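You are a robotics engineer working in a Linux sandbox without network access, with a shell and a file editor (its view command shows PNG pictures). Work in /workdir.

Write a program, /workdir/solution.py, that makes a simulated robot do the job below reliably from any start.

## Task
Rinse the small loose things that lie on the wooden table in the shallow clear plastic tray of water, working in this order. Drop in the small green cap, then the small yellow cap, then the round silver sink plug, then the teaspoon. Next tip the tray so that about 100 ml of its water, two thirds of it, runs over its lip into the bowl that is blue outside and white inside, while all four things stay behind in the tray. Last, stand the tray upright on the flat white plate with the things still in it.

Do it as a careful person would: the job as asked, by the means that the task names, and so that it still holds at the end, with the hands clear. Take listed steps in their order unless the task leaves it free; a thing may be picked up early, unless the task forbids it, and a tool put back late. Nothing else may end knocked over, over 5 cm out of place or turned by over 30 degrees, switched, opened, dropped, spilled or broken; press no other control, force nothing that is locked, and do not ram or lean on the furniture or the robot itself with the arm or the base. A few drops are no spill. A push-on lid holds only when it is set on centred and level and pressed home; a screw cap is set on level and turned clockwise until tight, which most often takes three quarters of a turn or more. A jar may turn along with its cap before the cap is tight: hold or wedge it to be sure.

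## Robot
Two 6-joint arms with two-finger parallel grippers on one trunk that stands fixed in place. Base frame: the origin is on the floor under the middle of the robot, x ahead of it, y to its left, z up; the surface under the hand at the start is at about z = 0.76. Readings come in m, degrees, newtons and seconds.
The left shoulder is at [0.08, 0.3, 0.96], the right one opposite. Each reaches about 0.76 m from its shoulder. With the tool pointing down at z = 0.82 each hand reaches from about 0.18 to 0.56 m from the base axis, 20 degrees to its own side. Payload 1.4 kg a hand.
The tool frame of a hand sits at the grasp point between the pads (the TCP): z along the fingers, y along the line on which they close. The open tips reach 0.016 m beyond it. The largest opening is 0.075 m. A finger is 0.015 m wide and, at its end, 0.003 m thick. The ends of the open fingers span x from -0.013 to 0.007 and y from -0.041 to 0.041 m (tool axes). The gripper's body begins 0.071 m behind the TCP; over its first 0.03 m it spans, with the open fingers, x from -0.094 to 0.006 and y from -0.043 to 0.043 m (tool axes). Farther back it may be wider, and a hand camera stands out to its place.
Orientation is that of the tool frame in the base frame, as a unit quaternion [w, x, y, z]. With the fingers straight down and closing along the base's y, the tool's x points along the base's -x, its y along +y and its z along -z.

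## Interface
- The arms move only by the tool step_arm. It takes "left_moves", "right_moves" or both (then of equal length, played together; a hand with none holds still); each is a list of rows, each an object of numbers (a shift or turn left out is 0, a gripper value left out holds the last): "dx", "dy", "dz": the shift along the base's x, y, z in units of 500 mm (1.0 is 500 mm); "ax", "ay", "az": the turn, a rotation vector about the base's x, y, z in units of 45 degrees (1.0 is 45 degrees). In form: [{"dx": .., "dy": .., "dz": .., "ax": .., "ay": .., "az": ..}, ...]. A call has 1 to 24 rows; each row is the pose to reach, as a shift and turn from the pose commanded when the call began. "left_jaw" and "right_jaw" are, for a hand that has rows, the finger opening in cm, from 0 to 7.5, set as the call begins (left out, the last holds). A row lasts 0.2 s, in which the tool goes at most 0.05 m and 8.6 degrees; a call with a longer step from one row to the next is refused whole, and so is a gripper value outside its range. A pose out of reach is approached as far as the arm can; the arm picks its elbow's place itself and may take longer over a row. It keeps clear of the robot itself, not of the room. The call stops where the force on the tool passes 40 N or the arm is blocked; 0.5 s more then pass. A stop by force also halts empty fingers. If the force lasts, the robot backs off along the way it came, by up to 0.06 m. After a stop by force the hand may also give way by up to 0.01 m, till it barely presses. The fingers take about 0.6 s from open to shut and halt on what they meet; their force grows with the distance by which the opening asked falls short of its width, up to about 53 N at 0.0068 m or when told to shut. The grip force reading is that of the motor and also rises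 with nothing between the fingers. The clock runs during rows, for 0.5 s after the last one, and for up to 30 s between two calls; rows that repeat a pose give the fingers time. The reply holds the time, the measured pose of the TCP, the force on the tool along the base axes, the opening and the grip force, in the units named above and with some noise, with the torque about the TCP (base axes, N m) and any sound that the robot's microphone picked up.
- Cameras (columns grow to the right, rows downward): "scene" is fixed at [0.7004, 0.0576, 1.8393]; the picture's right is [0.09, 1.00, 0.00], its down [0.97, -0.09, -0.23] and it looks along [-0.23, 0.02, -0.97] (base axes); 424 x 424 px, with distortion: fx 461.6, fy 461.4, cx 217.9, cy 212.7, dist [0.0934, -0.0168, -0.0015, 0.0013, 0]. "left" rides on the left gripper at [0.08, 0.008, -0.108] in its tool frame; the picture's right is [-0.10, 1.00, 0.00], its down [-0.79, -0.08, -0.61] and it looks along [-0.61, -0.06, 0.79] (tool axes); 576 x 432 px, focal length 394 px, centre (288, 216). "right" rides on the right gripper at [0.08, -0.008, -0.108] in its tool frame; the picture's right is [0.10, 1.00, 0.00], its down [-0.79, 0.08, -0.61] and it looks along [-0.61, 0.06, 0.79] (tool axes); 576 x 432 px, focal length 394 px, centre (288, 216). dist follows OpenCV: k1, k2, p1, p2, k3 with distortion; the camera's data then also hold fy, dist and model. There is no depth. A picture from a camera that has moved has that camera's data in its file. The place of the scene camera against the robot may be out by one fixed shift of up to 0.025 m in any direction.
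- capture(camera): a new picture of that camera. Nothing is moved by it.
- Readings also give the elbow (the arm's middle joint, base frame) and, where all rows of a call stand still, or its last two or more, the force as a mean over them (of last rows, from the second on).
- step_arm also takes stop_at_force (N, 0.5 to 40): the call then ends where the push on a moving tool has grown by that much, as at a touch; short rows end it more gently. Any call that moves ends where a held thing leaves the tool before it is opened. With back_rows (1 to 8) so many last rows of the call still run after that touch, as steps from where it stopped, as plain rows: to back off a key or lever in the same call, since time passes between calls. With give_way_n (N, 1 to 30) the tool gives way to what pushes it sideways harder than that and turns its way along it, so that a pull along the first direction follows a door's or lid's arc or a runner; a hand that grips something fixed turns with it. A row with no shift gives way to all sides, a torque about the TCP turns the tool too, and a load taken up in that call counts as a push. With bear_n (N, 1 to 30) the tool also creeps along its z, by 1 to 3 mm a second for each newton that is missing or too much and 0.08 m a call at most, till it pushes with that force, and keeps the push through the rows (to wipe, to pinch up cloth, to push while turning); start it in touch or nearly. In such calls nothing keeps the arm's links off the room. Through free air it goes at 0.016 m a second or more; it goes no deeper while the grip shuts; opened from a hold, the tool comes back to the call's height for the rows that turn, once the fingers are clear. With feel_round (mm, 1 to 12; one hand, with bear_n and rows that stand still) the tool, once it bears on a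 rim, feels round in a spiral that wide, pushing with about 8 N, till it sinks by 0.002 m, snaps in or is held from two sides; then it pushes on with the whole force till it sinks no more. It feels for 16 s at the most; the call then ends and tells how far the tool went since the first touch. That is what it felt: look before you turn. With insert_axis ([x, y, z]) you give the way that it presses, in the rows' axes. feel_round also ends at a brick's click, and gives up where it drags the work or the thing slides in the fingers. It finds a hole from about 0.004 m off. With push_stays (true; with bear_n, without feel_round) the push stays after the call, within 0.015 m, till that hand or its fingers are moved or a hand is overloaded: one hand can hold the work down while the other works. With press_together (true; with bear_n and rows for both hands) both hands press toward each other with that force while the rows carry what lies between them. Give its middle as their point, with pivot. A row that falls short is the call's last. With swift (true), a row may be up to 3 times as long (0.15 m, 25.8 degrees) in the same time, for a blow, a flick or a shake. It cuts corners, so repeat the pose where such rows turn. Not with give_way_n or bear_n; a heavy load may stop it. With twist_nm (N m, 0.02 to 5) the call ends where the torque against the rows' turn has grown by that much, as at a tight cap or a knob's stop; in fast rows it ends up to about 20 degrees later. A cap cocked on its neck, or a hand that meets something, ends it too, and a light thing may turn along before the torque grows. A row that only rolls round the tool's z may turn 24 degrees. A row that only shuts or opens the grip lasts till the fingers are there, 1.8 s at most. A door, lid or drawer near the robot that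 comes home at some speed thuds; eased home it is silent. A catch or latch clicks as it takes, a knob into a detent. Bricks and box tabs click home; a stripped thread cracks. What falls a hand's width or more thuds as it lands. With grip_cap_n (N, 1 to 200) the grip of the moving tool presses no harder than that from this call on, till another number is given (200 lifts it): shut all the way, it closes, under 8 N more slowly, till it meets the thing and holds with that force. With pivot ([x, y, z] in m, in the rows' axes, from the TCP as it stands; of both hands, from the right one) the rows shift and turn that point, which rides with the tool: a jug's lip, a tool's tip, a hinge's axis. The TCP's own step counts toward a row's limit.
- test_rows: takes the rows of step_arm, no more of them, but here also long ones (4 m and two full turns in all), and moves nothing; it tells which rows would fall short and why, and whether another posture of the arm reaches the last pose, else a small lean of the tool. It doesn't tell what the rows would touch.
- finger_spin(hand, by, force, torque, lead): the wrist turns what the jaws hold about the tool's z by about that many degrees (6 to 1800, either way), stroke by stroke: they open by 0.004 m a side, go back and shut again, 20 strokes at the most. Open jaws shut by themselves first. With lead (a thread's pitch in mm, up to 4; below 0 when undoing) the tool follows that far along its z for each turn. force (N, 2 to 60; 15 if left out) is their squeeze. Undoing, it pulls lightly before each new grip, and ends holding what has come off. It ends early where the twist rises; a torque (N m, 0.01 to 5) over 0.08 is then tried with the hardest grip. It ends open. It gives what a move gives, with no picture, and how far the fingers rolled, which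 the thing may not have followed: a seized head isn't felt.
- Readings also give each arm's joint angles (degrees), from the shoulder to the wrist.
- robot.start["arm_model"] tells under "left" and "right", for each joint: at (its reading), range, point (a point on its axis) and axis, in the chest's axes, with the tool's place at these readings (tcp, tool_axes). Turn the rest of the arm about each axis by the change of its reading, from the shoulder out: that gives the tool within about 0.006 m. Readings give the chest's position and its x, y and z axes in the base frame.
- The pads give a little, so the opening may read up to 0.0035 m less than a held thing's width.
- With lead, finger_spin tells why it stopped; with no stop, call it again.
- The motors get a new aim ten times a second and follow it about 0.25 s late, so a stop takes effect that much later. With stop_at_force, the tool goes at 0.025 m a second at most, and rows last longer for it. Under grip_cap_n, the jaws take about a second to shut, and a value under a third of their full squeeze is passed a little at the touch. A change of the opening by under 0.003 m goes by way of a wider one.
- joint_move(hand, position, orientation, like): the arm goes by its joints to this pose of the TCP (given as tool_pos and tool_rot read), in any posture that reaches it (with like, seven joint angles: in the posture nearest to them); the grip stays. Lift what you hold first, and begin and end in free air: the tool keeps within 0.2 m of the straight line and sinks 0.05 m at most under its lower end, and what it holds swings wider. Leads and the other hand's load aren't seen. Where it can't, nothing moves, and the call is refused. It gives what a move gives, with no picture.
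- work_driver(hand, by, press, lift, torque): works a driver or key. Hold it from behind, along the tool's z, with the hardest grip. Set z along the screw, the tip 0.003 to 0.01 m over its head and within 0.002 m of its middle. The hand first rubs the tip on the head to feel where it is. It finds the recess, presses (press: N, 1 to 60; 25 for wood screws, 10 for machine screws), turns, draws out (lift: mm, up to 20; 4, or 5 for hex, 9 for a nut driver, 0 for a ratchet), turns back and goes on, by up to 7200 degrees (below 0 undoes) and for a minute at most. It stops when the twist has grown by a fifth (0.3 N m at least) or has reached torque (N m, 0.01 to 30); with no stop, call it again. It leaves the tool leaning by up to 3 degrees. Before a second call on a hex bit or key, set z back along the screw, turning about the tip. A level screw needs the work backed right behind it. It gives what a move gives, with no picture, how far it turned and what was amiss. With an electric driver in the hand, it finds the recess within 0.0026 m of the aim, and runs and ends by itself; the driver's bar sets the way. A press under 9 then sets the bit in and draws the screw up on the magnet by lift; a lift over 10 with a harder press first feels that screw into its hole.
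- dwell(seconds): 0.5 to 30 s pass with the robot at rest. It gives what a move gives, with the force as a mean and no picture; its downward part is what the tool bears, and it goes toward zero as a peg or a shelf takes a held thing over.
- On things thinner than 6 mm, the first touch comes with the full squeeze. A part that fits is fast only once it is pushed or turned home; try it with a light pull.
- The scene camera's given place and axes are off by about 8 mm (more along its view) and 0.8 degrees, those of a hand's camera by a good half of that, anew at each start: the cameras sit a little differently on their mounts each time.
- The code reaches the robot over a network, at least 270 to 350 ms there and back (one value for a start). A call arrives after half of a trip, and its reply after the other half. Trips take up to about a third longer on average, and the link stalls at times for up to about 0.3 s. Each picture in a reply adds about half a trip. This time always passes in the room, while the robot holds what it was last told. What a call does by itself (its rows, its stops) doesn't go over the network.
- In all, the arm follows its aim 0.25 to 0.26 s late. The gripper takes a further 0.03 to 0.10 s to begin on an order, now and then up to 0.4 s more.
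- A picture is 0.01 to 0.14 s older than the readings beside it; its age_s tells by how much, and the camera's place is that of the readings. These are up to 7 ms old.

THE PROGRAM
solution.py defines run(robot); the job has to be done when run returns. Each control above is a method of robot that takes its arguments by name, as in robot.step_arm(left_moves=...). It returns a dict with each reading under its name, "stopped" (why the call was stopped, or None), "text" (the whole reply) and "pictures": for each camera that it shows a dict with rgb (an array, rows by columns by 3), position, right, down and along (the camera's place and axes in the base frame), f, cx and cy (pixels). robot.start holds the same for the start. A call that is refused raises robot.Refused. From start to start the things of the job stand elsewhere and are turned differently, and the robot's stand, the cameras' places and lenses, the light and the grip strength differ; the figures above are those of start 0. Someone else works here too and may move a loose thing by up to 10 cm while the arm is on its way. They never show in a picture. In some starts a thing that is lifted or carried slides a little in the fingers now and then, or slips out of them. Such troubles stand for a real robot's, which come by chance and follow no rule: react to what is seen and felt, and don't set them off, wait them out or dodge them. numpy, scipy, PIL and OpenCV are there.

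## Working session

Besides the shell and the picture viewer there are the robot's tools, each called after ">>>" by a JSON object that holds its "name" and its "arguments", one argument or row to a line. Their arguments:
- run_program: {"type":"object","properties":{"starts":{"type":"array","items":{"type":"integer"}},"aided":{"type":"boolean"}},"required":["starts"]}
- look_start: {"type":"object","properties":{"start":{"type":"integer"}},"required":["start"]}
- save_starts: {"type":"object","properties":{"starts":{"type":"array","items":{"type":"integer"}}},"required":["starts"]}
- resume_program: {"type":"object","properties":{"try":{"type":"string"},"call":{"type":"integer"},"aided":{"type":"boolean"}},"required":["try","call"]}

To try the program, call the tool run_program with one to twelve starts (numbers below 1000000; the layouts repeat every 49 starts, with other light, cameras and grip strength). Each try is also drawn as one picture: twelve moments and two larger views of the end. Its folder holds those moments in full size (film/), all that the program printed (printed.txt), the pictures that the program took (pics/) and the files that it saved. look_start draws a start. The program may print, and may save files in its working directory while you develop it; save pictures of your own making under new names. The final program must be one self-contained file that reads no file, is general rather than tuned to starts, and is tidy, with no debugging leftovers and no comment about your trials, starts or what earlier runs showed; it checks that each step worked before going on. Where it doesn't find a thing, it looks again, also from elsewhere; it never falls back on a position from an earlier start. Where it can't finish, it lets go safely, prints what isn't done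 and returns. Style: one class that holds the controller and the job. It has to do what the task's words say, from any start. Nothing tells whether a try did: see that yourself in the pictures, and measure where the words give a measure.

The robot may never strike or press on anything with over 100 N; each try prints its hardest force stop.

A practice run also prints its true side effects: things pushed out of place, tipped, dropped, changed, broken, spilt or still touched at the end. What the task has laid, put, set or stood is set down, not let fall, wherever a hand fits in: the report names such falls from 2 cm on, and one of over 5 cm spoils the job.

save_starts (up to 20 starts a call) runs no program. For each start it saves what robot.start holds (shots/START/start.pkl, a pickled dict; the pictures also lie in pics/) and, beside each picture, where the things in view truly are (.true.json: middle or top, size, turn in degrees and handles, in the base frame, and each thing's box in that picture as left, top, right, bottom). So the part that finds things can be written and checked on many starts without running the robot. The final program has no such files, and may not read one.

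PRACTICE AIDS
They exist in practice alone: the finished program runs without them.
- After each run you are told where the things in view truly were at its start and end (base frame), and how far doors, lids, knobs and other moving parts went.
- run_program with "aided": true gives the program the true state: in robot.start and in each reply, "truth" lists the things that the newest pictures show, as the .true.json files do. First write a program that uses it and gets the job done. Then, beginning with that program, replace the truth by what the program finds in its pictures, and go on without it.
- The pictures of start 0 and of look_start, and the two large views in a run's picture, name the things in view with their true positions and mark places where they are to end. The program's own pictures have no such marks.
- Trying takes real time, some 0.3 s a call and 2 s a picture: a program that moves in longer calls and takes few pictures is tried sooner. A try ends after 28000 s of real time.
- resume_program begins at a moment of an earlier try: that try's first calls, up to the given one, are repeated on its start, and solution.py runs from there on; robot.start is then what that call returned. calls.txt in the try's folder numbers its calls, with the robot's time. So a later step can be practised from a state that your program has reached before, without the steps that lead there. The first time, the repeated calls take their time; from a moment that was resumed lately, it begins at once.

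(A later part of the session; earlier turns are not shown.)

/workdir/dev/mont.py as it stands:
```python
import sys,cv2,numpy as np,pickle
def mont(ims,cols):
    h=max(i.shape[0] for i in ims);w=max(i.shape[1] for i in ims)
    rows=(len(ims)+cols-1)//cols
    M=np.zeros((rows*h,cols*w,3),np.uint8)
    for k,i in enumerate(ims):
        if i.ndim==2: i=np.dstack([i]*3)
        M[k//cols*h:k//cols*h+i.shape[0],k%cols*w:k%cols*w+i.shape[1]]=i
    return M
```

View /workdir/dev/m.png

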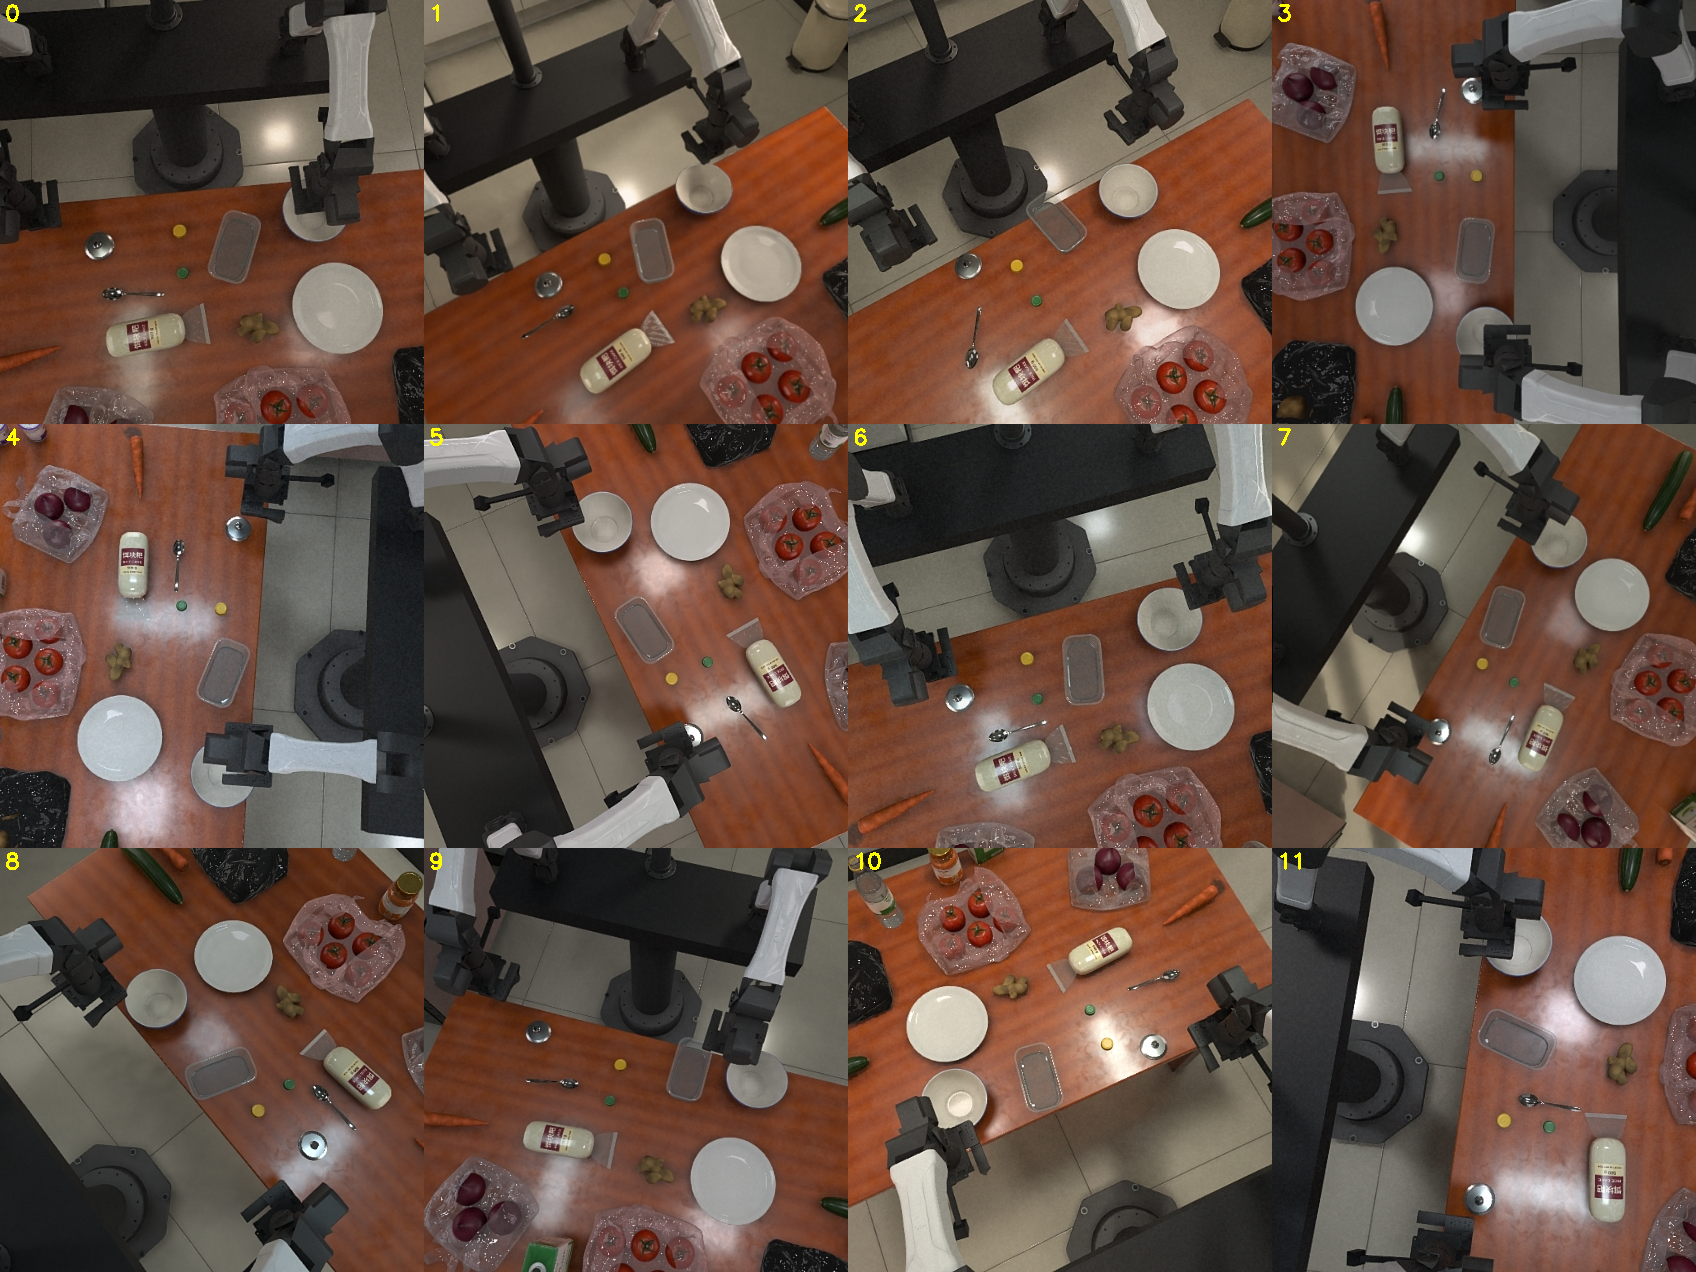

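```bash
cd /workdir; cat > dev/truth.py <<'E'
import json,pickle,glob
def truth(s):
    out={}
    for c in ('scene','left','right'):
        for x in json.load(open(f'/workdir/shots/{s}/pics/000_{c}.true.json'))['things']:
            if 'centre' not in x or 'size' not in x: continue
            n=x['name']
            if n=='lid': n='green' if x['size'][0]<0.03 else ('yellow' if x['size'][0]<0.04 else 'lidX')
            if n=='carrot': n+=str(x['size'][0])
            out[n]=x
    return out
E
python3 -c "
import sys; sys.path.insert(0,'dev')
from truth import *
names=set()
for s in range(40):
    t=truth(s); names|=set(t)
    print('%2d'%s,' '.join('%s(%.2f,%5.2f%s)'%(n[:5],*t[n]['centre'][:2],',%4d'%t[n]['yaw'] if n in('teaspoon','food box') else '') if n in t else n+'?' for n in ['green','yellow','plug','teaspoon','food box','cereal bowl','side plate']), t['food box']['foot_top_z'])
print(names)
"
python3 -c "
import sys; sys.path.insert(0,'dev')
from mont import *
ims=[]
for s,c in [(9,'left'),(4,'left'),(3,'right'),(5,'right'),(13,'right'),(12,'left')]:
    d=pickle.load(open(f'shots/{s}/start.pkl','rb'))
    im=d['pictures'][c]['rgb'][::-1,::-1,::-1].copy()
    cv2.putText(im,str(s),(5,20),0,0.7,(0,255,255),2)
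    ims.append(im)
cv2.imwrite('dev/m.png',mont(ims,3))
"
```

```text
 0 green(0.57,-0.01) yello(0.47,-0.01) plug(0.49,-0.20) teasp(0.61,-0.13, -96) food (0.53, 0.11, -22) cerea(0.46, 0.30) side (0.68, 0.33) [0.76, 0.821]
 1 green(0.62,-0.06) yello(0.52,-0.06) plug(0.51,-0.21) teasp(0.59,-0.25,  90) food (0.57, 0.05, 161) cerea(0.50, 0.26) side (0.73, 0.28) [0.76, 0.821]
 2 green(0.67,-0.11) yello(0.57,-0.11) plug(0.51,-0.21) teasp(0.67,-0.27, -35) food (0.53, 0.03,  10) cerea(0.56, 0.22) side (0.78, 0.23) [0.76, 0.821]
 3 green(0.62,-0.11) yello(0.52,-0.11) plug(0.53,-0.34) teasp(0.62,-0.28,  78) food (0.52, 0.08, -97) cerea(0.49, 0.29) side (0.73, 0.23) [0.76, 0.821]
 4 green(0.62,-0.06) yello(0.52,-0.06) plug(0.49,-0.28) teasp(0.64,-0.17, -88) food (0.50, 0.11,-107) cerea(0.48, 0.34) side (0.73, 0.28) [0.76, 0.821]
 5 green(0.62,-0.16) yello(0.52,-0.16) plug(0.50,-0.31) teasp(0.65,-0.33, 107) food (0.51,-0.02,  99) cerea(0.53, 0.26) side (0.73, 0.18) [0.76, 0.821]
 6 green(0.57,-0.11) yello(0.47,-0.11) plug(0.52,-0.29) teasp(0.63,-0.17, -90) food (0.54, 0.01, -11) cerea(0.48, 0.23) side (0.68, 0.23) [0.76, 0.821]
 7 green(0.62,-0.06) yello(0.52,-0.06) plug(0.51,-0.28) teasp(0.67,-0.21, -86) food (0.51, 0.07, -78) cerea(0.53, 0.32) side (0.73, 0.28) [0.76, 0.821]
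 8 green(0.67,-0.11) yello(0.57,-0.11) plug(0.62,-0.25) teasp(0.71,-0.22,  92) food (0.55, 0.01, -18) cerea(0.55, 0.25) side (0.78, 0.23) [0.76, 0.821]
 9 green(0.62, 0.04) yello(0.52, 0.04) plug(0.49,-0.20) teasp(0.61,-0.12,  99) food (0.50, 0.22, 178) cerea(0.48, 0.38) side (0.73, 0.38) [0.76, 0.821]
10 green(0.67,-0.11) yello(0.57,-0.11) plug(0.52,-0.21) teasp(0.67,-0.29, -97) food (0.55, 0.08, 171) cerea(0.58, 0.28) side (0.78, 0.23) [0.76, 0.821]
11 green(0.62,-0.06) yello(0.52,-0.06) plug(0.49,-0.23) teasp(0.61,-0.01, 177) food (0.52, 0.11, -17) cerea(0.50, 0.32) side (0.73, 0.28) [0.76, 0.821]
12 green(0.62,-0.06) yello(0.52,-0.06) plug(0.49,-0.20) teasp(0.62,-0.20, 137) food (0.54, 0.10,  15) cerea(0.49, 0.28) side (0.73, 0.28) [0.76, 0.821]
13 green(0.57,-0.11) yello(0.47,-0.11) plug(0.44,-0.18) teasp(0.57,-0.26, 124) food (0.53, 0.03,  33) cerea(0.49, 0.25) side (0.68, 0.23) [0.76, 0.821]
14 green(0.62,-0.11) yello(0.52,-0.11) plug(0.53,-0.29) teasp(0.51,-0.17,  -6) food (0.52, 0.04, -25) cerea(0.54, 0.21) side (0.73, 0.23) [0.76, 0.821]
15 green(0.62,-0.06) yello(0.52,-0.06) plug(0.49,-0.15) teasp(0.61,-0.20, -57) food (0.57, 0.07, -30) cerea(0.51, 0.26) side (0.73, 0.28) [0.76, 0.821]
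16 green(0.57,-0.06) yello(0.47,-0.06) plug(0.44,-0.26) teasp(0.56,-0.15, -28) food (0.50, 0.10, -90) cerea(0.47, 0.35) side (0.68, 0.28) [0.76, 0.821]
17 green(0.62,-0.06) yello(0.52,-0.06) plug(0.53,-0.26) teasp(0.58,-0.14,   0) food (0.53, 0.09, -58) cerea(0.51, 0.34) side (0.73, 0.28) [0.76, 0.821]
18 green(0.67,-0.11) yello(0.57,-0.11) plug(0.52,-0.28) teasp(0.67,-0.23,-124) food (0.54, 0.01,   2) cerea(0.58, 0.23) side (0.78, 0.23) [0.76, 0.821]
19 green(0.52,-0.06) yello(0.42,-0.06) plug(0.38,-0.17) teasp(0.47,-0.24,  80) food (0.54, 0.07,  86) cerea(0.41, 0.25) side (0.63, 0.28) [0.76, 0.821]
20 green(0.57,-0.11) yello(0.47,-0.11) plug(0.42,-0.28) teasp(0.59,-0.23, -95) food (0.53, 0.02, 164) cerea(0.45, 0.24) side (0.67, 0.22) [0.76, 0.821]
21 green(0.62,-0.06) yello(0.52,-0.06) plug(0.47,-0.15) teasp(0.60,-0.25,-138) food (0.57, 0.04,-162) cerea(0.51, 0.26) side (0.73, 0.28) [0.76, 0.821]
22 green(0.57,-0.06) yello(0.47,-0.06) plug(0.43,-0.25) teasp(0.58,-0.19,-106) food (0.54, 0.05, 151) cerea(0.45, 0.23) side (0.68, 0.28) [0.76, 0.821]
23 green(0.62,-0.06) yello(0.52,-0.06) plug(0.51,-0.25) teasp(0.63,-0.19, -62) food (0.53, 0.08, -52) cerea(0.50, 0.29) side (0.73, 0.28) [0.76, 0.821]
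24 green(0.67,-0.01) yello(0.57,-0.01) plug(0.52,-0.25) teasp(0.64,-0.12,-101) food (0.55, 0.15,-152) cerea(0.54, 0.36) side (0.79, 0.33) [0.76, 0.821]
25 green(0.62,-0.06) yello(0.52,-0.06) plug(0.50,-0.27) teasp(0.61,-0.13,-169) food (0.53, 0.04,  -7) cerea(0.50, 0.24) side (0.73, 0.28) [0.76, 0.821]
26 green(0.62,-0.06) yello(0.52,-0.06) plug(0.52,-0.15) teasp(0.62,-0.25, -99) food (0.61, 0.03,-176) cerea(0.50, 0.23) side (0.73, 0.28) [0.76, 0.821]
27 green(0.62,-0.06) yello(0.52,-0.06) plug(0.45,-0.26) teasp(0.58,-0.21, -77) food (0.60, 0.04,  -9) cerea(0.51, 0.25) side (0.73, 0.28) [0.76, 0.821]
28 green(0.62,-0.06) yello(0.52,-0.06) plug(0.46,-0.25) teasp(0.61,-0.25,  -5) food (0.56, 0.05,-155) cerea(0.51, 0.28) side (0.73, 0.27) [0.76, 0.821]
29 green(0.62,-0.16) yello(0.52,-0.16) plug(0.47,-0.30) teasp(0.60,-0.33,-142) food (0.53, 0.07,-159) cerea(0.49, 0.29) side (0.73, 0.18) [0.76, 0.821]
30 green(0.57,-0.11) yello(0.47,-0.11) plug(0.48,-0.34) teasp(0.48,-0.19,  30) food (0.56, 0.02,-110) cerea(0.45, 0.25) side (0.68, 0.23) [0.76, 0.821]
31 green(0.62,-0.16) yello(0.52,-0.16) plug(0.46,-0.31) teasp(0.61,-0.35, 102) food (0.57,-0.04,-173) cerea(0.48, 0.29) side (0.73, 0.17) [0.76, 0.821]
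32 green(0.62,-0.06) yello(0.52,-0.06) plug(0.47,-0.27) teasp(0.57,-0.14, 157) food (0.59, 0.07, 119) cerea(0.51, 0.28) side (0.73, 0.28) [0.76, 0.821]
33 green(0.62,-0.11) yello(0.52,-0.11) plug(0.50,-0.24) teasp(0.62,-0.28, 119) food (0.54, 0.01, -20) cerea(0.50, 0.33) side (0.73, 0.23) [0.76, 0.821]
34 green(0.62,-0.06) yello(0.52,-0.06) plug(0.51,-0.29) teasp(0.63,-0.27,  69) food (0.50, 0.07,  90) cerea(0.50, 0.32) side (0.73, 0.28) [0.76, 0.821]
35 green(0.57,-0.06) yello(0.47,-0.06) plug(0.41,-0.25) teasp(0.55,-0.16,   6) food (0.55, 0.02, 178) cerea(0.46, 0.37) side (0.68, 0.28) [0.76, 0.821]
36 green(0.62,-0.11) yello(0.52,-0.11) plug(0.47,-0.24) teasp(0.59,-0.30, 106) food (0.56, 0.05, 176) cerea(0.50, 0.22) side (0.73, 0.23) [0.76, 0.821]
37 green(0.57,-0.06) yello(0.47,-0.06) plug(0.41,-0.21) teasp(0.57,-0.17, -43) food (0.52, 0.07, 149) cerea(0.44, 0.30) side (0.68, 0.28) [0.76, 0.821]
38 green(0.62,-0.06) yello(0.52,-0.06) plug(0.61,-0.14) teasp(0.61,-0.28,-140) food (0.51, 0.15, -18) cerea(0.53, 0.40) side (0.73, 0.28) [0.76, 0.821]
39 green(0.62,-0.16) yello(0.52,-0.16) plug(0.56,-0.34) teasp(0.59,-0.23, -18) food (0.56,-0.04,-161) cerea(0.50, 0.14) side (0.73, 0.18) [0.76, 0.821]
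{'carrot0.169', 'cereal bowl', 'green', 'side plate', 'tomato', 'rice cake pack', 'carrot0.167', 'onion', 'teaspoon', 'food box', 'ginger root', 'plug', 'yellow', 'cucumber'}
```

View /workdir/dev/m.png

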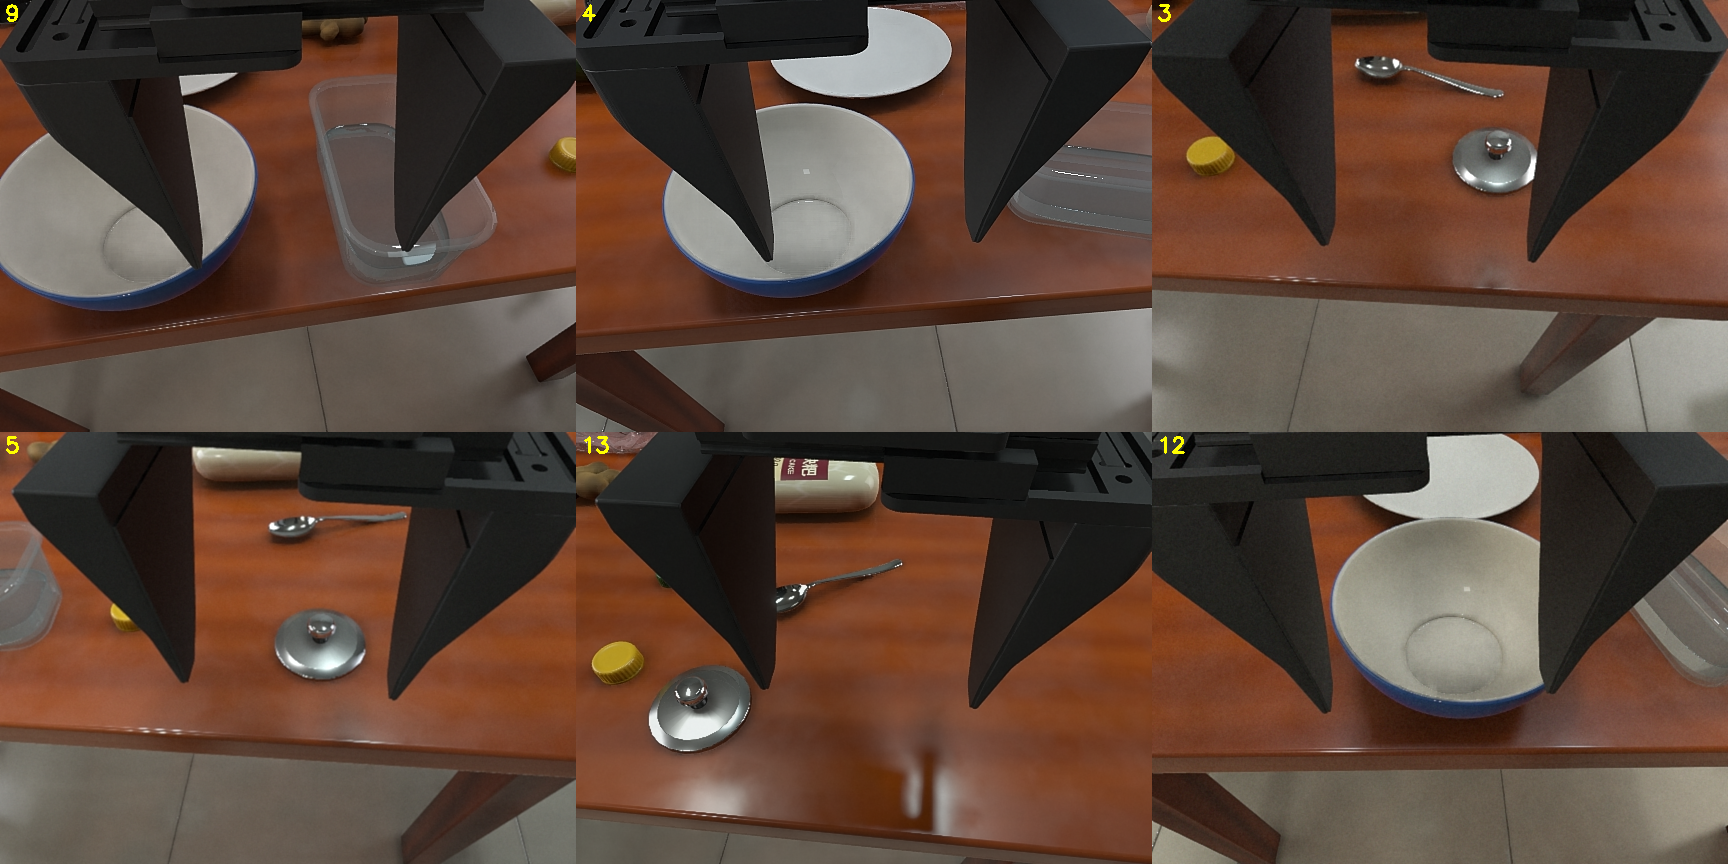

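```bash
cd /workdir; cat > dev/camerr.py <<'E'
import sys; sys.path.insert(0,'dev')
from truth import *
import numpy as np, cv2
def proj(p,P):
    R=np.array([p['right'],p['down'],p['along']]); q=(np.atleast_2d(P)-p['position'])@R.T
    x=q[:,:2]/q[:,2:]
    if 'dist' in p:
        k1,k2,p1,p2,k3=p['dist']; r2=(x**2).sum(1); f=1+k1*r2+k2*r2**2+k3*r2**3
        x=np.c_[x[:,0]*f+2*p1*x[:,0]*x[:,1]+p2*(r2+2*x[:,0]**2),x[:,1]*f+p1*(r2+2*x[:,1]**2)+2*p2*x[:,0]*x[:,1]]
    return x*[p['f'],p.get('fy',p['f'])]+[p['cx'],p['cy']]
def back(p,uv,z):
    K=np.array([[p['f'],0,p['cx']],[0,p.get('fy',p['f']),p['cy']],[0,0,1]])
    x=cv2.undistortPoints(np.array([[uv]],float),K,p.get('dist',np.zeros(5)))[0,0]
    d=x[0]*p['right']+x[1]*p['down']+p['along']
    return p['position']+d*(z-p['position'][2])/d[2]
if __name__=='__main__':
  for s in range(40):
    d=pickle.load(open(f'shots/{s}/start.pkl','rb'))
    out='%2d '%s
    for c in ('scene','right','left'):
        p=d['pictures'][c]; E=[]
        for x in json.load(open(f'shots/{s}/pics/000_{c}.true.json'))['things']:
            if x['name'] in('lid','plug') and 'box' in x:
                b=x['box']; E.append(back(p,((b[0]+b[2])/2,(b[1]+b[3])/2),x['centre'][2])[:2]-x['centre'][:2])
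        out+=c+' '+' '.join('(%d,%d)'%tuple(e*1000) for e in E)+' | '
    p=d['pictures']['scene']
    print(out,p['model'],p['dist'][:2],d['pictures']['left']['f'],d['pictures']['right']['f'],'dist' in d['pictures']['left'], d['pictures']['left']['rgb'].shape)
E
python3 dev/camerr.py
python3 -c "
import sys; sys.path.insert(0,'dev')
from mont import *
d=pickle.load(open(f'shots/9/start.pkl','rb'))
im=d['pictures']['left']['rgb'][::-1,::-1,::-1][50:310,270:530]
cv2.imwrite('dev/m.png',cv2.resize(im,None,fx=4,fy=4,interpolation=cv2.INTER_CUBIC))
"
```

```text
 0 scene (8,-2) (8,-3) (11,1) | right (0,-35) (-14,-18) | left  |  radial [ 0.0934 -0.0168] 394.0 394.0 False (432, 576, 3)
 1 scene (16,-6) (14,-5) (17,-4) | right (-33,11) (-24,-15) (-17,2) | left  |  radial [ 0.0934 -0.0168] 394.0 394.0 False (432, 576, 3)
 2 scene (-6,0) (-4,0) (0,0) | right (-18,-19) | left  |  radial [ 0.0934 -0.0168] 394.0 394.0 False (432, 576, 3)
 3 scene (-11,-6) (-11,-4) (-8,-3) | right (16,19) (15,11) | left  |  radial [ 0.0934 -0.0168] 394.0 394.0 False (432, 576, 3)
 4 scene (5,2) (5,0) (6,3) | right (-17,2) (-13,-10) (-9,-1) | left  |  radial [ 0.0934 -0.0168] 394.0 394.0 False (432, 576, 3)
 5 scene (5,-15) (5,-15) (14,-13) | right (-9,2) (-6,0) | left  |  radial [ 0.0934 -0.0168] 394.0 394.0 False (432, 576, 3)
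 6 scene (-16,20) (-17,19) (-16,24) | right (-7,0) (-23,0) | left  |  radial [ 0.0934 -0.0168] 394.0 394.0 False (432, 576, 3)
 7 scene (2,-6) (0,-8) (3,-8) | right (6,-11) (-4,-7) | left  |  radial [ 0.0934 -0.0168] 394.0 394.0 False (432, 576, 3)
 8 scene (1,2) (0,1) (0,1) | right (-23,7) (-20,6) | left  |  radial [ 0.0934 -0.0168] 394.0 394.0 False (432, 576, 3)
 9 scene (1,1) (0,0) (5,3) | right (-16,-5) | left (11,12) |  radial [ 0.0934 -0.0168] 394.0 394.0 False (432, 576, 3)
10 scene (-14,-5) (-14,-6) (-17,-3) | right (-19,-8) | left  |  radial [ 0.0934 -0.0168] 394.0 394.0 False (432, 576, 3)
11 scene (17,-16) (13,-17) (15,-18) | right (0,-4) (-14,-4) | left  |  radial [ 0.0934 -0.0168] 394.0 394.0 False (432, 576, 3)
12 scene (-9,9) (-9,9) (-10,12) | right (12,1) (-5,-8) | left  |  radial [ 0.0934 -0.0168] 394.0 394.0 False (432, 576, 3)
13 scene (-12,-7) (-14,-6) (-17,-7) | right (-23,-9) (-9,-13) (-13,-14) | left  |  radial [ 0.0934 -0.0168] 394.0 394.0 False (432, 576, 3)
14 scene (-11,15) (-12,16) (-10,13) | right (-16,-7) (-16,-3) | left  |  radial [ 0.0934 -0.0168] 394.0 394.0 False (432, 576, 3)
15 scene (16,12) (15,12) (16,11) | right (-10,0) (-20,3) | left  |  radial [ 0.0934 -0.0168] 394.0 394.0 False (432, 576, 3)
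16 scene (-8,7) (-7,6) (-5,11) | right (0,7) (-5,2) | left  |  radial [ 0.0934 -0.0168] 394.0 394.0 False (432, 576, 3)
17 scene (-16,9) (-17,10) (-16,9) | right (-38,-19) (-26,-25) (-20,-12) | left  |  radial [ 0.0934 -0.0168] 394.0 394.0 False (432, 576, 3)
18 scene (-2,-11) (-5,-10) (-8,-8) | right (-23,-5) | left  |  radial [ 0.0934 -0.0168] 394.0 394.0 False (432, 576, 3)
19 scene (26,-24) (23,-21) (16,-21) | right (-8,-8) (-9,-9) | left  |  radial [ 0.0934 -0.0168] 394.0 394.0 False (432, 576, 3)
20 scene (19,-4) (17,-4) (16,-4) | right (11,-6) (0,-4) | left  |  radial [ 0.0934 -0.0168] 394.0 394.0 False (432, 576, 3)
21 scene (-12,-2) (-13,-1) (-11,-2) | right (3,0) (-7,-1) | left  |  radial [ 0.0934 -0.0168] 394.0 394.0 False (432, 576, 3)
22 scene (-17,-12) (-17,-10) (-19,-11) | right (-25,-16) (-16,-5) | left  |  radial [ 0.0934 -0.0168] 394.0 394.0 False (432, 576, 3)
23 scene (0,22) (1,25) (0,24) | right (-31,-14) (-20,-23) (-16,-11) | left  |  radial [ 0.0934 -0.0168] 394.0 394.0 False (432, 576, 3)
24 scene (3,0) (3,-1) (10,0) | right (-1,-21) (-12,-6) | left  |  radial [ 0.0934 -0.0168] 394.0 394.0 False (432, 576, 3)
25 scene (-11,-12) (-10,-11) (-11,-11) | right (20,3) (6,0) | left  |  radial [ 0.0934 -0.0168] 394.0 394.0 False (432, 576, 3)
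26 scene (0,9) (0,9) (-4,9) | right (37,13) (3,14) | left  |  radial [ 0.0934 -0.0168] 394.0 394.0 False (432, 576, 3)
27 scene (-5,7) (-4,8) (-6,12) | right (7,0) (-8,0) | left  |  radial [ 0.0934 -0.0168] 394.0 394.0 False (432, 576, 3)
28 scene (-5,14) (-7,16) (-5,13) | right (-3,-8) (-3,-3) | left  |  radial [ 0.0934 -0.0168] 394.0 394.0 False (432, 576, 3)
29 scene (6,-10) (5,-10) (6,-12) | right (-5,12) (-8,-2) | left  |  radial [ 0.0934 -0.0168] 394.0 394.0 False (432, 576, 3)
30 scene (1,10) (-1,9) (2,9) | right (-45,-10) (-33,-18) (-12,2) | left  |  radial [ 0.0934 -0.0168] 394.0 394.0 False (432, 576, 3)
31 scene (12,12) (11,13) (27,14) | right (3,17) (2,2) | left  |  radial [ 0.0934 -0.0168] 394.0 394.0 False (432, 576, 3)
32 scene (3,25) (4,24) (8,33) | right (-2,-3) (-7,-1) | left  |  radial [ 0.0934 -0.0168] 394.0 394.0 False (432, 576, 3)
33 scene (-5,-5) (-8,-6) (-6,-6) | right (-9,-3) (-16,-7) | left  |  radial [ 0.0934 -0.0168] 394.0 394.0 False (432, 576, 3)
34 scene (-9,12) (-10,12) (-10,11) | right (-34,1) (-20,-9) (-20,3) | left  |  radial [ 0.0934 -0.0168] 394.0 394.0 False (432, 576, 3)
35 scene (-6,-5) (-4,-3) (-8,2) | right (-12,-19) (-3,-32) (-10,-7) | left  |  radial [ 0.0934 -0.0168] 394.0 394.0 False (432, 576, 3)
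36 scene (-4,-10) (-7,-11) (-6,-11) | right (0,8) (-7,-1) | left  |  radial [ 0.0934 -0.0168] 394.0 394.0 False (432, 576, 3)
37 scene (24,-6) (23,-8) (18,-8) | right (-7,-14) (2,-25) (-11,-6) | left  |  radial [ 0.0934 -0.0168] 394.0 394.0 False (432, 576, 3)
38 scene (-8,15) (-10,15) (-7,16) | right (6,-2) (-1,-39) | left  |  radial [ 0.0934 -0.0168] 394.0 394.0 False (432, 576, 3)
39 scene (-24,-12) (-24,-12) (-25,-11) | right (-6,0) | left  |  radial [ 0.0934 -0.0168] 394.0 394.0 False (432, 576, 3)
```

View /workdir/dev/m.png

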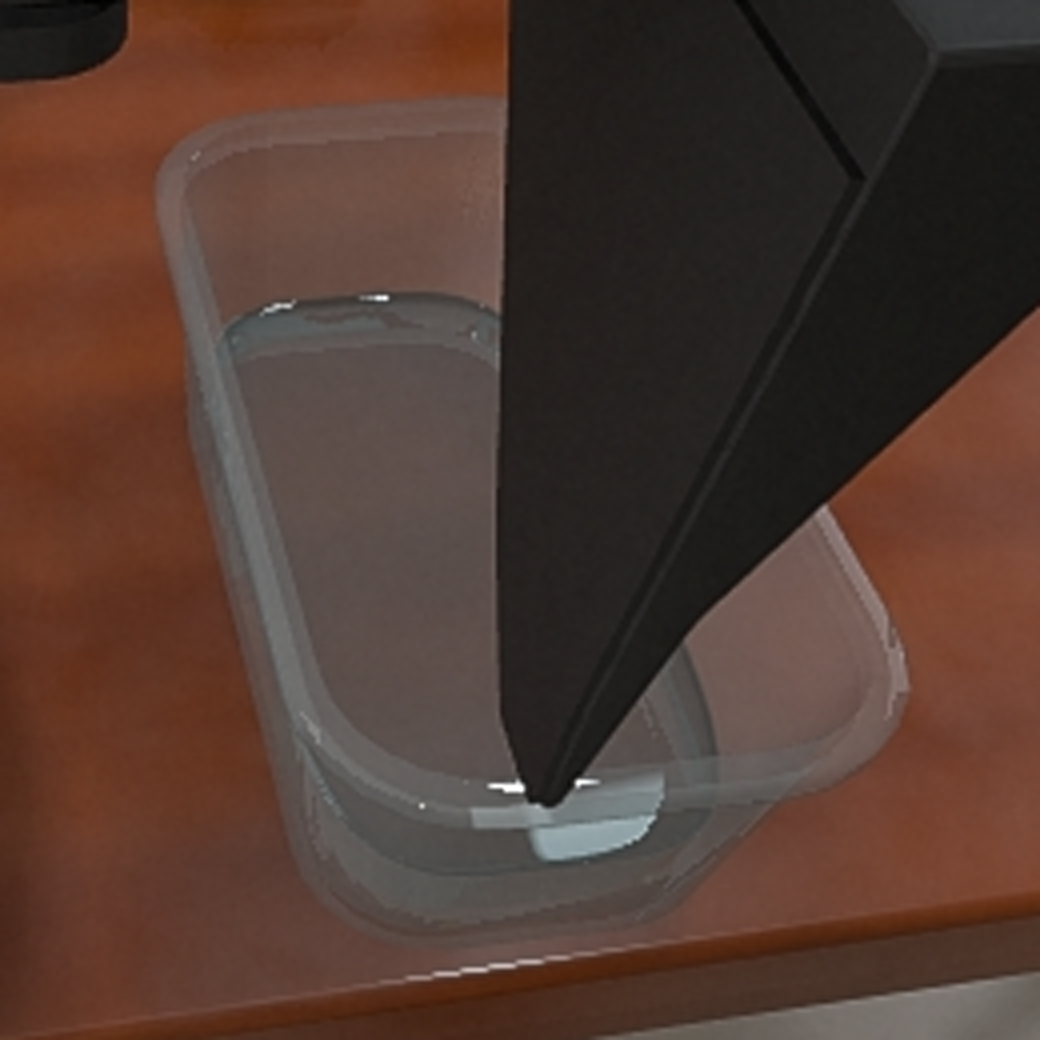

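```bash
cd /workdir; cat > dev/base.py <<'E'
import pickle, time
import numpy as np, cv2
from scipy.spatial.transform import Rotation as Rot

DOWN = np.diag([-1.0, 1.0, -1.0])
def rz(d): return Rot.from_euler('z', d, degrees=True).as_matrix()
def ry(d): return Rot.from_euler('y', d, degrees=True).as_matrix()
def rx(d): return Rot.from_euler('x', d, degrees=True).as_matrix()
def aim(heading, tilt, roll=0.0): return rz(heading) @ ry(-tilt) @ rz(roll) @ DOWN
SH = {'left': np.array([0.06, 0.3]), 'right': np.array([0.06, -0.3])}
def radial(h, p): return np.degrees(np.arctan2(p[1]-SH[h][1], p[0]-SH[h][0]))

class Base:
    def __init__(s, robot):
        s.r = robot; s.last = robot.start; s.log = [('start', robot.start)]
        s.truth = {}
        s.note(robot.start)
    def note(s, rep, tag=None):
        if 'left_tool_pos' in rep: s.last = rep
        if tag: s.log.append((tag, rep))
        tr = rep.get('truth')
        if tr:
            for x in (tr['things'] if isinstance(tr, dict) else tr):
                if 'centre' in x and 'size' in x:
                    n = x['name']
                    if n == 'lid': n = 'green' if max(x['size']) < 0.03 else 'yellow'
                    s.truth[n] = x
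        return rep
    def pose(s, h):
        q = s.last[h+'_tool_rot']
        return np.array(s.last[h+'_tool_pos']), Rot.from_quat([*q[1:], q[0]]).as_matrix()
    def move(s, h, p, R=None, jaw=None, step=0.04, turn=7.0, hold=0, tag='move', **kw):
        p0, R0 = s.pose(h)
        if R is None: R = R0
        d = np.array(p)-p0; w = Rot.from_matrix(R@R0.T).as_rotvec(degrees=True)
        n = int(max(1, np.ceil(np.linalg.norm(d)/step), np.ceil(np.linalg.norm(w)/turn)))
        fr = [(i+1)/n for i in range(n)]+[1.0]*hold; done = 0.0
        while fr:
            part, fr = fr[:24], fr[24:]
            rows = [dict(zip(('dx','dy','dz','ax','ay','az'), map(float, [*(d*(f-done)/0.5), *(w*(f-done)/45)]))) for f in part]
            done = part[-1]
            a = {h+'_moves': rows, **kw}
            if jaw is not None: a[h+'_jaw'] = jaw*100
            rep = s.note(s.r.step_arm(**a), tag)
            if rep['stopped']: print('stopped', rep['stopped']); break
        p1, R1 = s.pose(h)
        print('%s %s t=%.1f to'%(tag, h, rep['t']), np.round(p, 4), 'err mm', np.round((p1-p)*1000, 1), 'deg', np.round(Rot.from_matrix(R1@R.T).as_rotvec(degrees=True), 1), 'F', rep[h+'_wrist_force'], 'T', rep[h+'_torque'], 'open', rep[h+'_opening'], rep[h+'_grasp_force'], 'q', rep[h+'_joint angles'])
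        return rep
    def cap(s, c, tag='cap'):
        return s.note(s.r.capture(camera=c), tag)
    def save(s):
        pickle.dump([(t, dict(r)) for t, r in s.log], open('log.pkl', 'wb'))
E
cat > dev/exp1.py <<'E'
def run(robot):
    b = Base(robot)
    print([k for k in dir(robot) if not k.startswith('_')])
    print(type(robot.start.get('truth')), str(robot.start.get('truth'))[:300])
    try:
        rep = b.move('left', [0.33, 0.5, 0.98], aim(35, 10))
        print(rep['text'], list(rep), list(rep['pictures']))
        rep = b.cap('scene'); print(rep['text'], list(rep))
        h = 'right'
        print(robot.test_rows(right_moves=[{'dx':0.2},{'dx':0.3},{'dx':0.5}])['text'])
        for p, t, ro in [((0.45,-0.15,0.95),10,0),((0.45,-0.05,0.95),0,0),((0.50,-0.08,0.88),20,0),((0.55,-0.03,0.84),35,0),((0.45,-0.1,0.88),10,60),((0.45,-0.1,0.88),10,-60),((0.42,0.02,0.93),10,0),((0.5,0.08,0.93),35,0)]:
            R = aim(radial(h,p),t,ro)
            b.move(h,p,R); b.move(h,p,R)
            b.cap(h); b.cap('scene')
        b.move(h,p,R,jaw=0.04,hold=3); b.cap(h)
        b.move(h,p,R,jaw=0.0,hold=3); b.cap(h)
        b.move(h,(0.4,-0.2,1.05),aim(10,30),jaw=0.075)
        b.move(h,(0.55,-0.15,1.25),aim(15,90)); b.cap('scene')
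        b.move(h,(0.55,-0.15,1.25),aim(15,90,90)); b.cap('scene')
        b.move(h,(0.55,-0.15,1.25),aim(15,90),jaw=0.0); b.cap('scene')
    finally:
        b.save()
E
cat dev/base.py dev/exp1.py > solution.py
```

```text
(no output)
```

>>> {"name": "run_program", "arguments": {
  "starts": [0],
  "aided": true
}}

```text
start 0: the program ran to its end; ended at 54 s after 46 calls; force stops 0; side effects: none; picture: runs/003_start0/film.png
truly, at the start (base frame, m): lid middle [0.57, -0.01, 0.765], turned -180.0 degrees; food box top [0.528, 0.114, 0.764], turned -22.0 degrees; lid middle [0.47, -0.01, 0.766], turned -180.0 degrees; plug middle [0.487, -0.201, 0.773], turned 62.0 degrees; teaspoon middle [0.607, -0.127, 0.767], turned -96.0 degrees; food box middle [0.528, 0.114, 0.79], turned -22.0 degrees; cereal bowl middle [0.463, 0.304, 0.794], turned -158.0 degrees; side plate middle [0.68, 0.33, 0.77], turned -180.0 degrees; carrot middle [0.72, -0.37, 0.778], turned -80.0 degrees; ginger root middle [0.71, 0.15, 0.774], turned -110.0 degrees; rice cake pack middle [0.7, -0.1, 0.784], turned -175.0 degrees; film tail middle [0.69, 0.012, 0.771], turned to -0.0 degrees (shut 0.0, open -110.0)
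truly, at the end (base frame, m): lid middle [0.57, -0.01, 0.765], turned -180.0 degrees; food box top [0.528, 0.114, 0.764], turned -22.0 degrees; lid middle [0.47, -0.01, 0.766], turned -180.0 degrees; plug middle [0.487, -0.201, 0.773], turned 62.0 degrees; teaspoon middle [0.607, -0.127, 0.767], turned -96.0 degrees; food box middle [0.528, 0.114, 0.79], turned -22.0 degrees; cereal bowl middle [0.463, 0.304, 0.794], turned -158.0 degrees; side plate middle [0.68, 0.33, 0.77], turned -180.0 degrees; cucumber middle [0.67, 0.655, 0.783], turned -88.0 degrees
truly, parts that move: film tail turns from 0 (shut) to -110 (open) degrees: -0 at the start, -0 to -0 on the way, -0 at the end
. ] F [4.6, 2.5, 0.4] T [0.07, -0.01, -0.08] open 0.0749 0.1 q [32.3, 37.0, 0.0, 79.9, 53.4, 90.8, -54.9]
move right t=20.5 to [ 0.45 -0.1   0.88] err mm [-0.5  0.   0.2] deg [0.  0.1 0.1] F [3.7, 2.5, 0.0] T [0.0, -0.01, -0.02] open 0.0749 0.1 q [32.2, 35.6, 0.0, 80.6, 54.0, 90.8, -55.0]
move right t=25.9 to [ 0.45 -0.1   0.88] err mm [-3.1 -0.7  0. ] deg [-0.6  0.9  0.7] F [0.5, 1.3, -0.1] T [-0.02, 0.02, 0.0] open 0.0749 0.0 q [22.3, 35.9, 0.0, 79.9, 55.2, 89.3, 54.4]
move right t=26.9 to [ 0.45 -0.1   0.88] err mm [-0.3  0.   0.2] deg [-0.   0.   0.1] F [0.2, 1.9, -0.1] T [-0.06, 0.03, 0.05] open 0.0749 0.1 q [22.1, 35.5, 0.0, 80.6, 53.9, 89.2, 55.0]
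move right t=30.8 to [0.42 0.02 0.93] err mm [ 0.2 -3.5  5. ] deg [ 0.2  0.8 -0.6] F [-2.7, -2.4, -0.6] T [0.01, 0.07, -0.07] open 0.0749 0.1 q [41.0, 57.7, 0.0, 28.1, 84.7, 89.3, 0.1]
move right t=31.8 to [0.42 0.02 0.93] err mm [ 0.4  0.7 -2.5] deg [0.3 0.2 0. ] F [-1.7, -2.0, -0.8] T [0.0, 0.04, -0.04] open 0.0749 0.1 q [41.6, 56.7, 0.0, 31.7, 81.5, 89.7, 0.0]
move right t=34.4 to [0.5  0.08 0.93] err mm [-0.3  6.1  2.6] deg [ 0.5 -0.3  0.4] F [-2.2, -0.7, -0.9] T [0.05, 0.05, -0.06] open 0.0749 0.0 q [41.3, 53.3, 0.0, 42.3, 48.9, 89.9, 0.1]
move right t=35.5 to [0.5  0.08 0.93] err mm [ 0.3 -1.4 -9.4] deg [-0.6  0.4 -0.3] F [6.0, 5.3, 0.5] T [-0.01, 0.07, 0.0] open 0.0749 0.1 q [40.8, 52.9, 0.0, 45.3, 47.6, 90.3, 0.1]
move right t=38.0 to [0.5  0.08 0.93] err mm [-0.3 -1.5 -2.1] deg [-0.3  0.1 -0.3] F [1.6, -0.2, -1.0] T [0.04, -0.04, -0.01] open 0.0401 0.0 q [40.8, 52.4, 0.0, 44.7, 48.2, 90.3, 0.1]
move right t=40.0 to [0.5  0.08 0.93] err mm [-0.1 -1.2 -1.2] deg [-0.3  0.   0.1] F [0.7, 1.1, -1.3] T [0.0, 0.01, -0.05] open 0.0 40.7 q [40.8, 52.3, 0.0, 44.6, 48.3, 90.1, -0.2]
move right t=43.0 to [ 0.4  -0.2   1.05] err mm [ 4.6  3.  11.7] deg [ 0.2 -1.9  0.5] F [2.4, 1.3, 0.5] T [0.08, -0.08, 0.04] open 0.0749 0.0 q [17.7, 1.6, 0.0, 87.2, 59.5, 94.0, 6.2]
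move right t=45.6 to [ 0.55 -0.15  1.25] err mm [-4.5 -1.9 -2.7] deg [ 0.3  1.3 -0. ] F [-4.8, -1.2, -3.2] T [0.06, 0.06, 0.0] open 0.0749 0.1 q [17.9, 1.5, 0.0, 85.5, 4.2, 92.9, 0.7]
move right t=49.5 to [ 0.55 -0.15  1.25] err mm [ 1.8 -2.7  4.8] deg [ 0.1 -0.3  0.3] F [2.2, 0.2, 2.7] T [0.01, 0.11, 0.03] open 0.0749 0.0 q [24.5, 1.5, 0.0, 95.6, -7.4, 99.2, -90.0]
move right t=53.4 to [ 0.55 -0.15  1.25] err mm [ 0.2  2.8 -5.2] deg [-0.6 -0.2  0.4] F [-0.2, 1.6, -1.2] T [-0.02, -0.04, -0.04] open 0.0 39.7 q [18.3, 2.1, 0.0, 86.8, 1.1, 92.9, -0.6]
```

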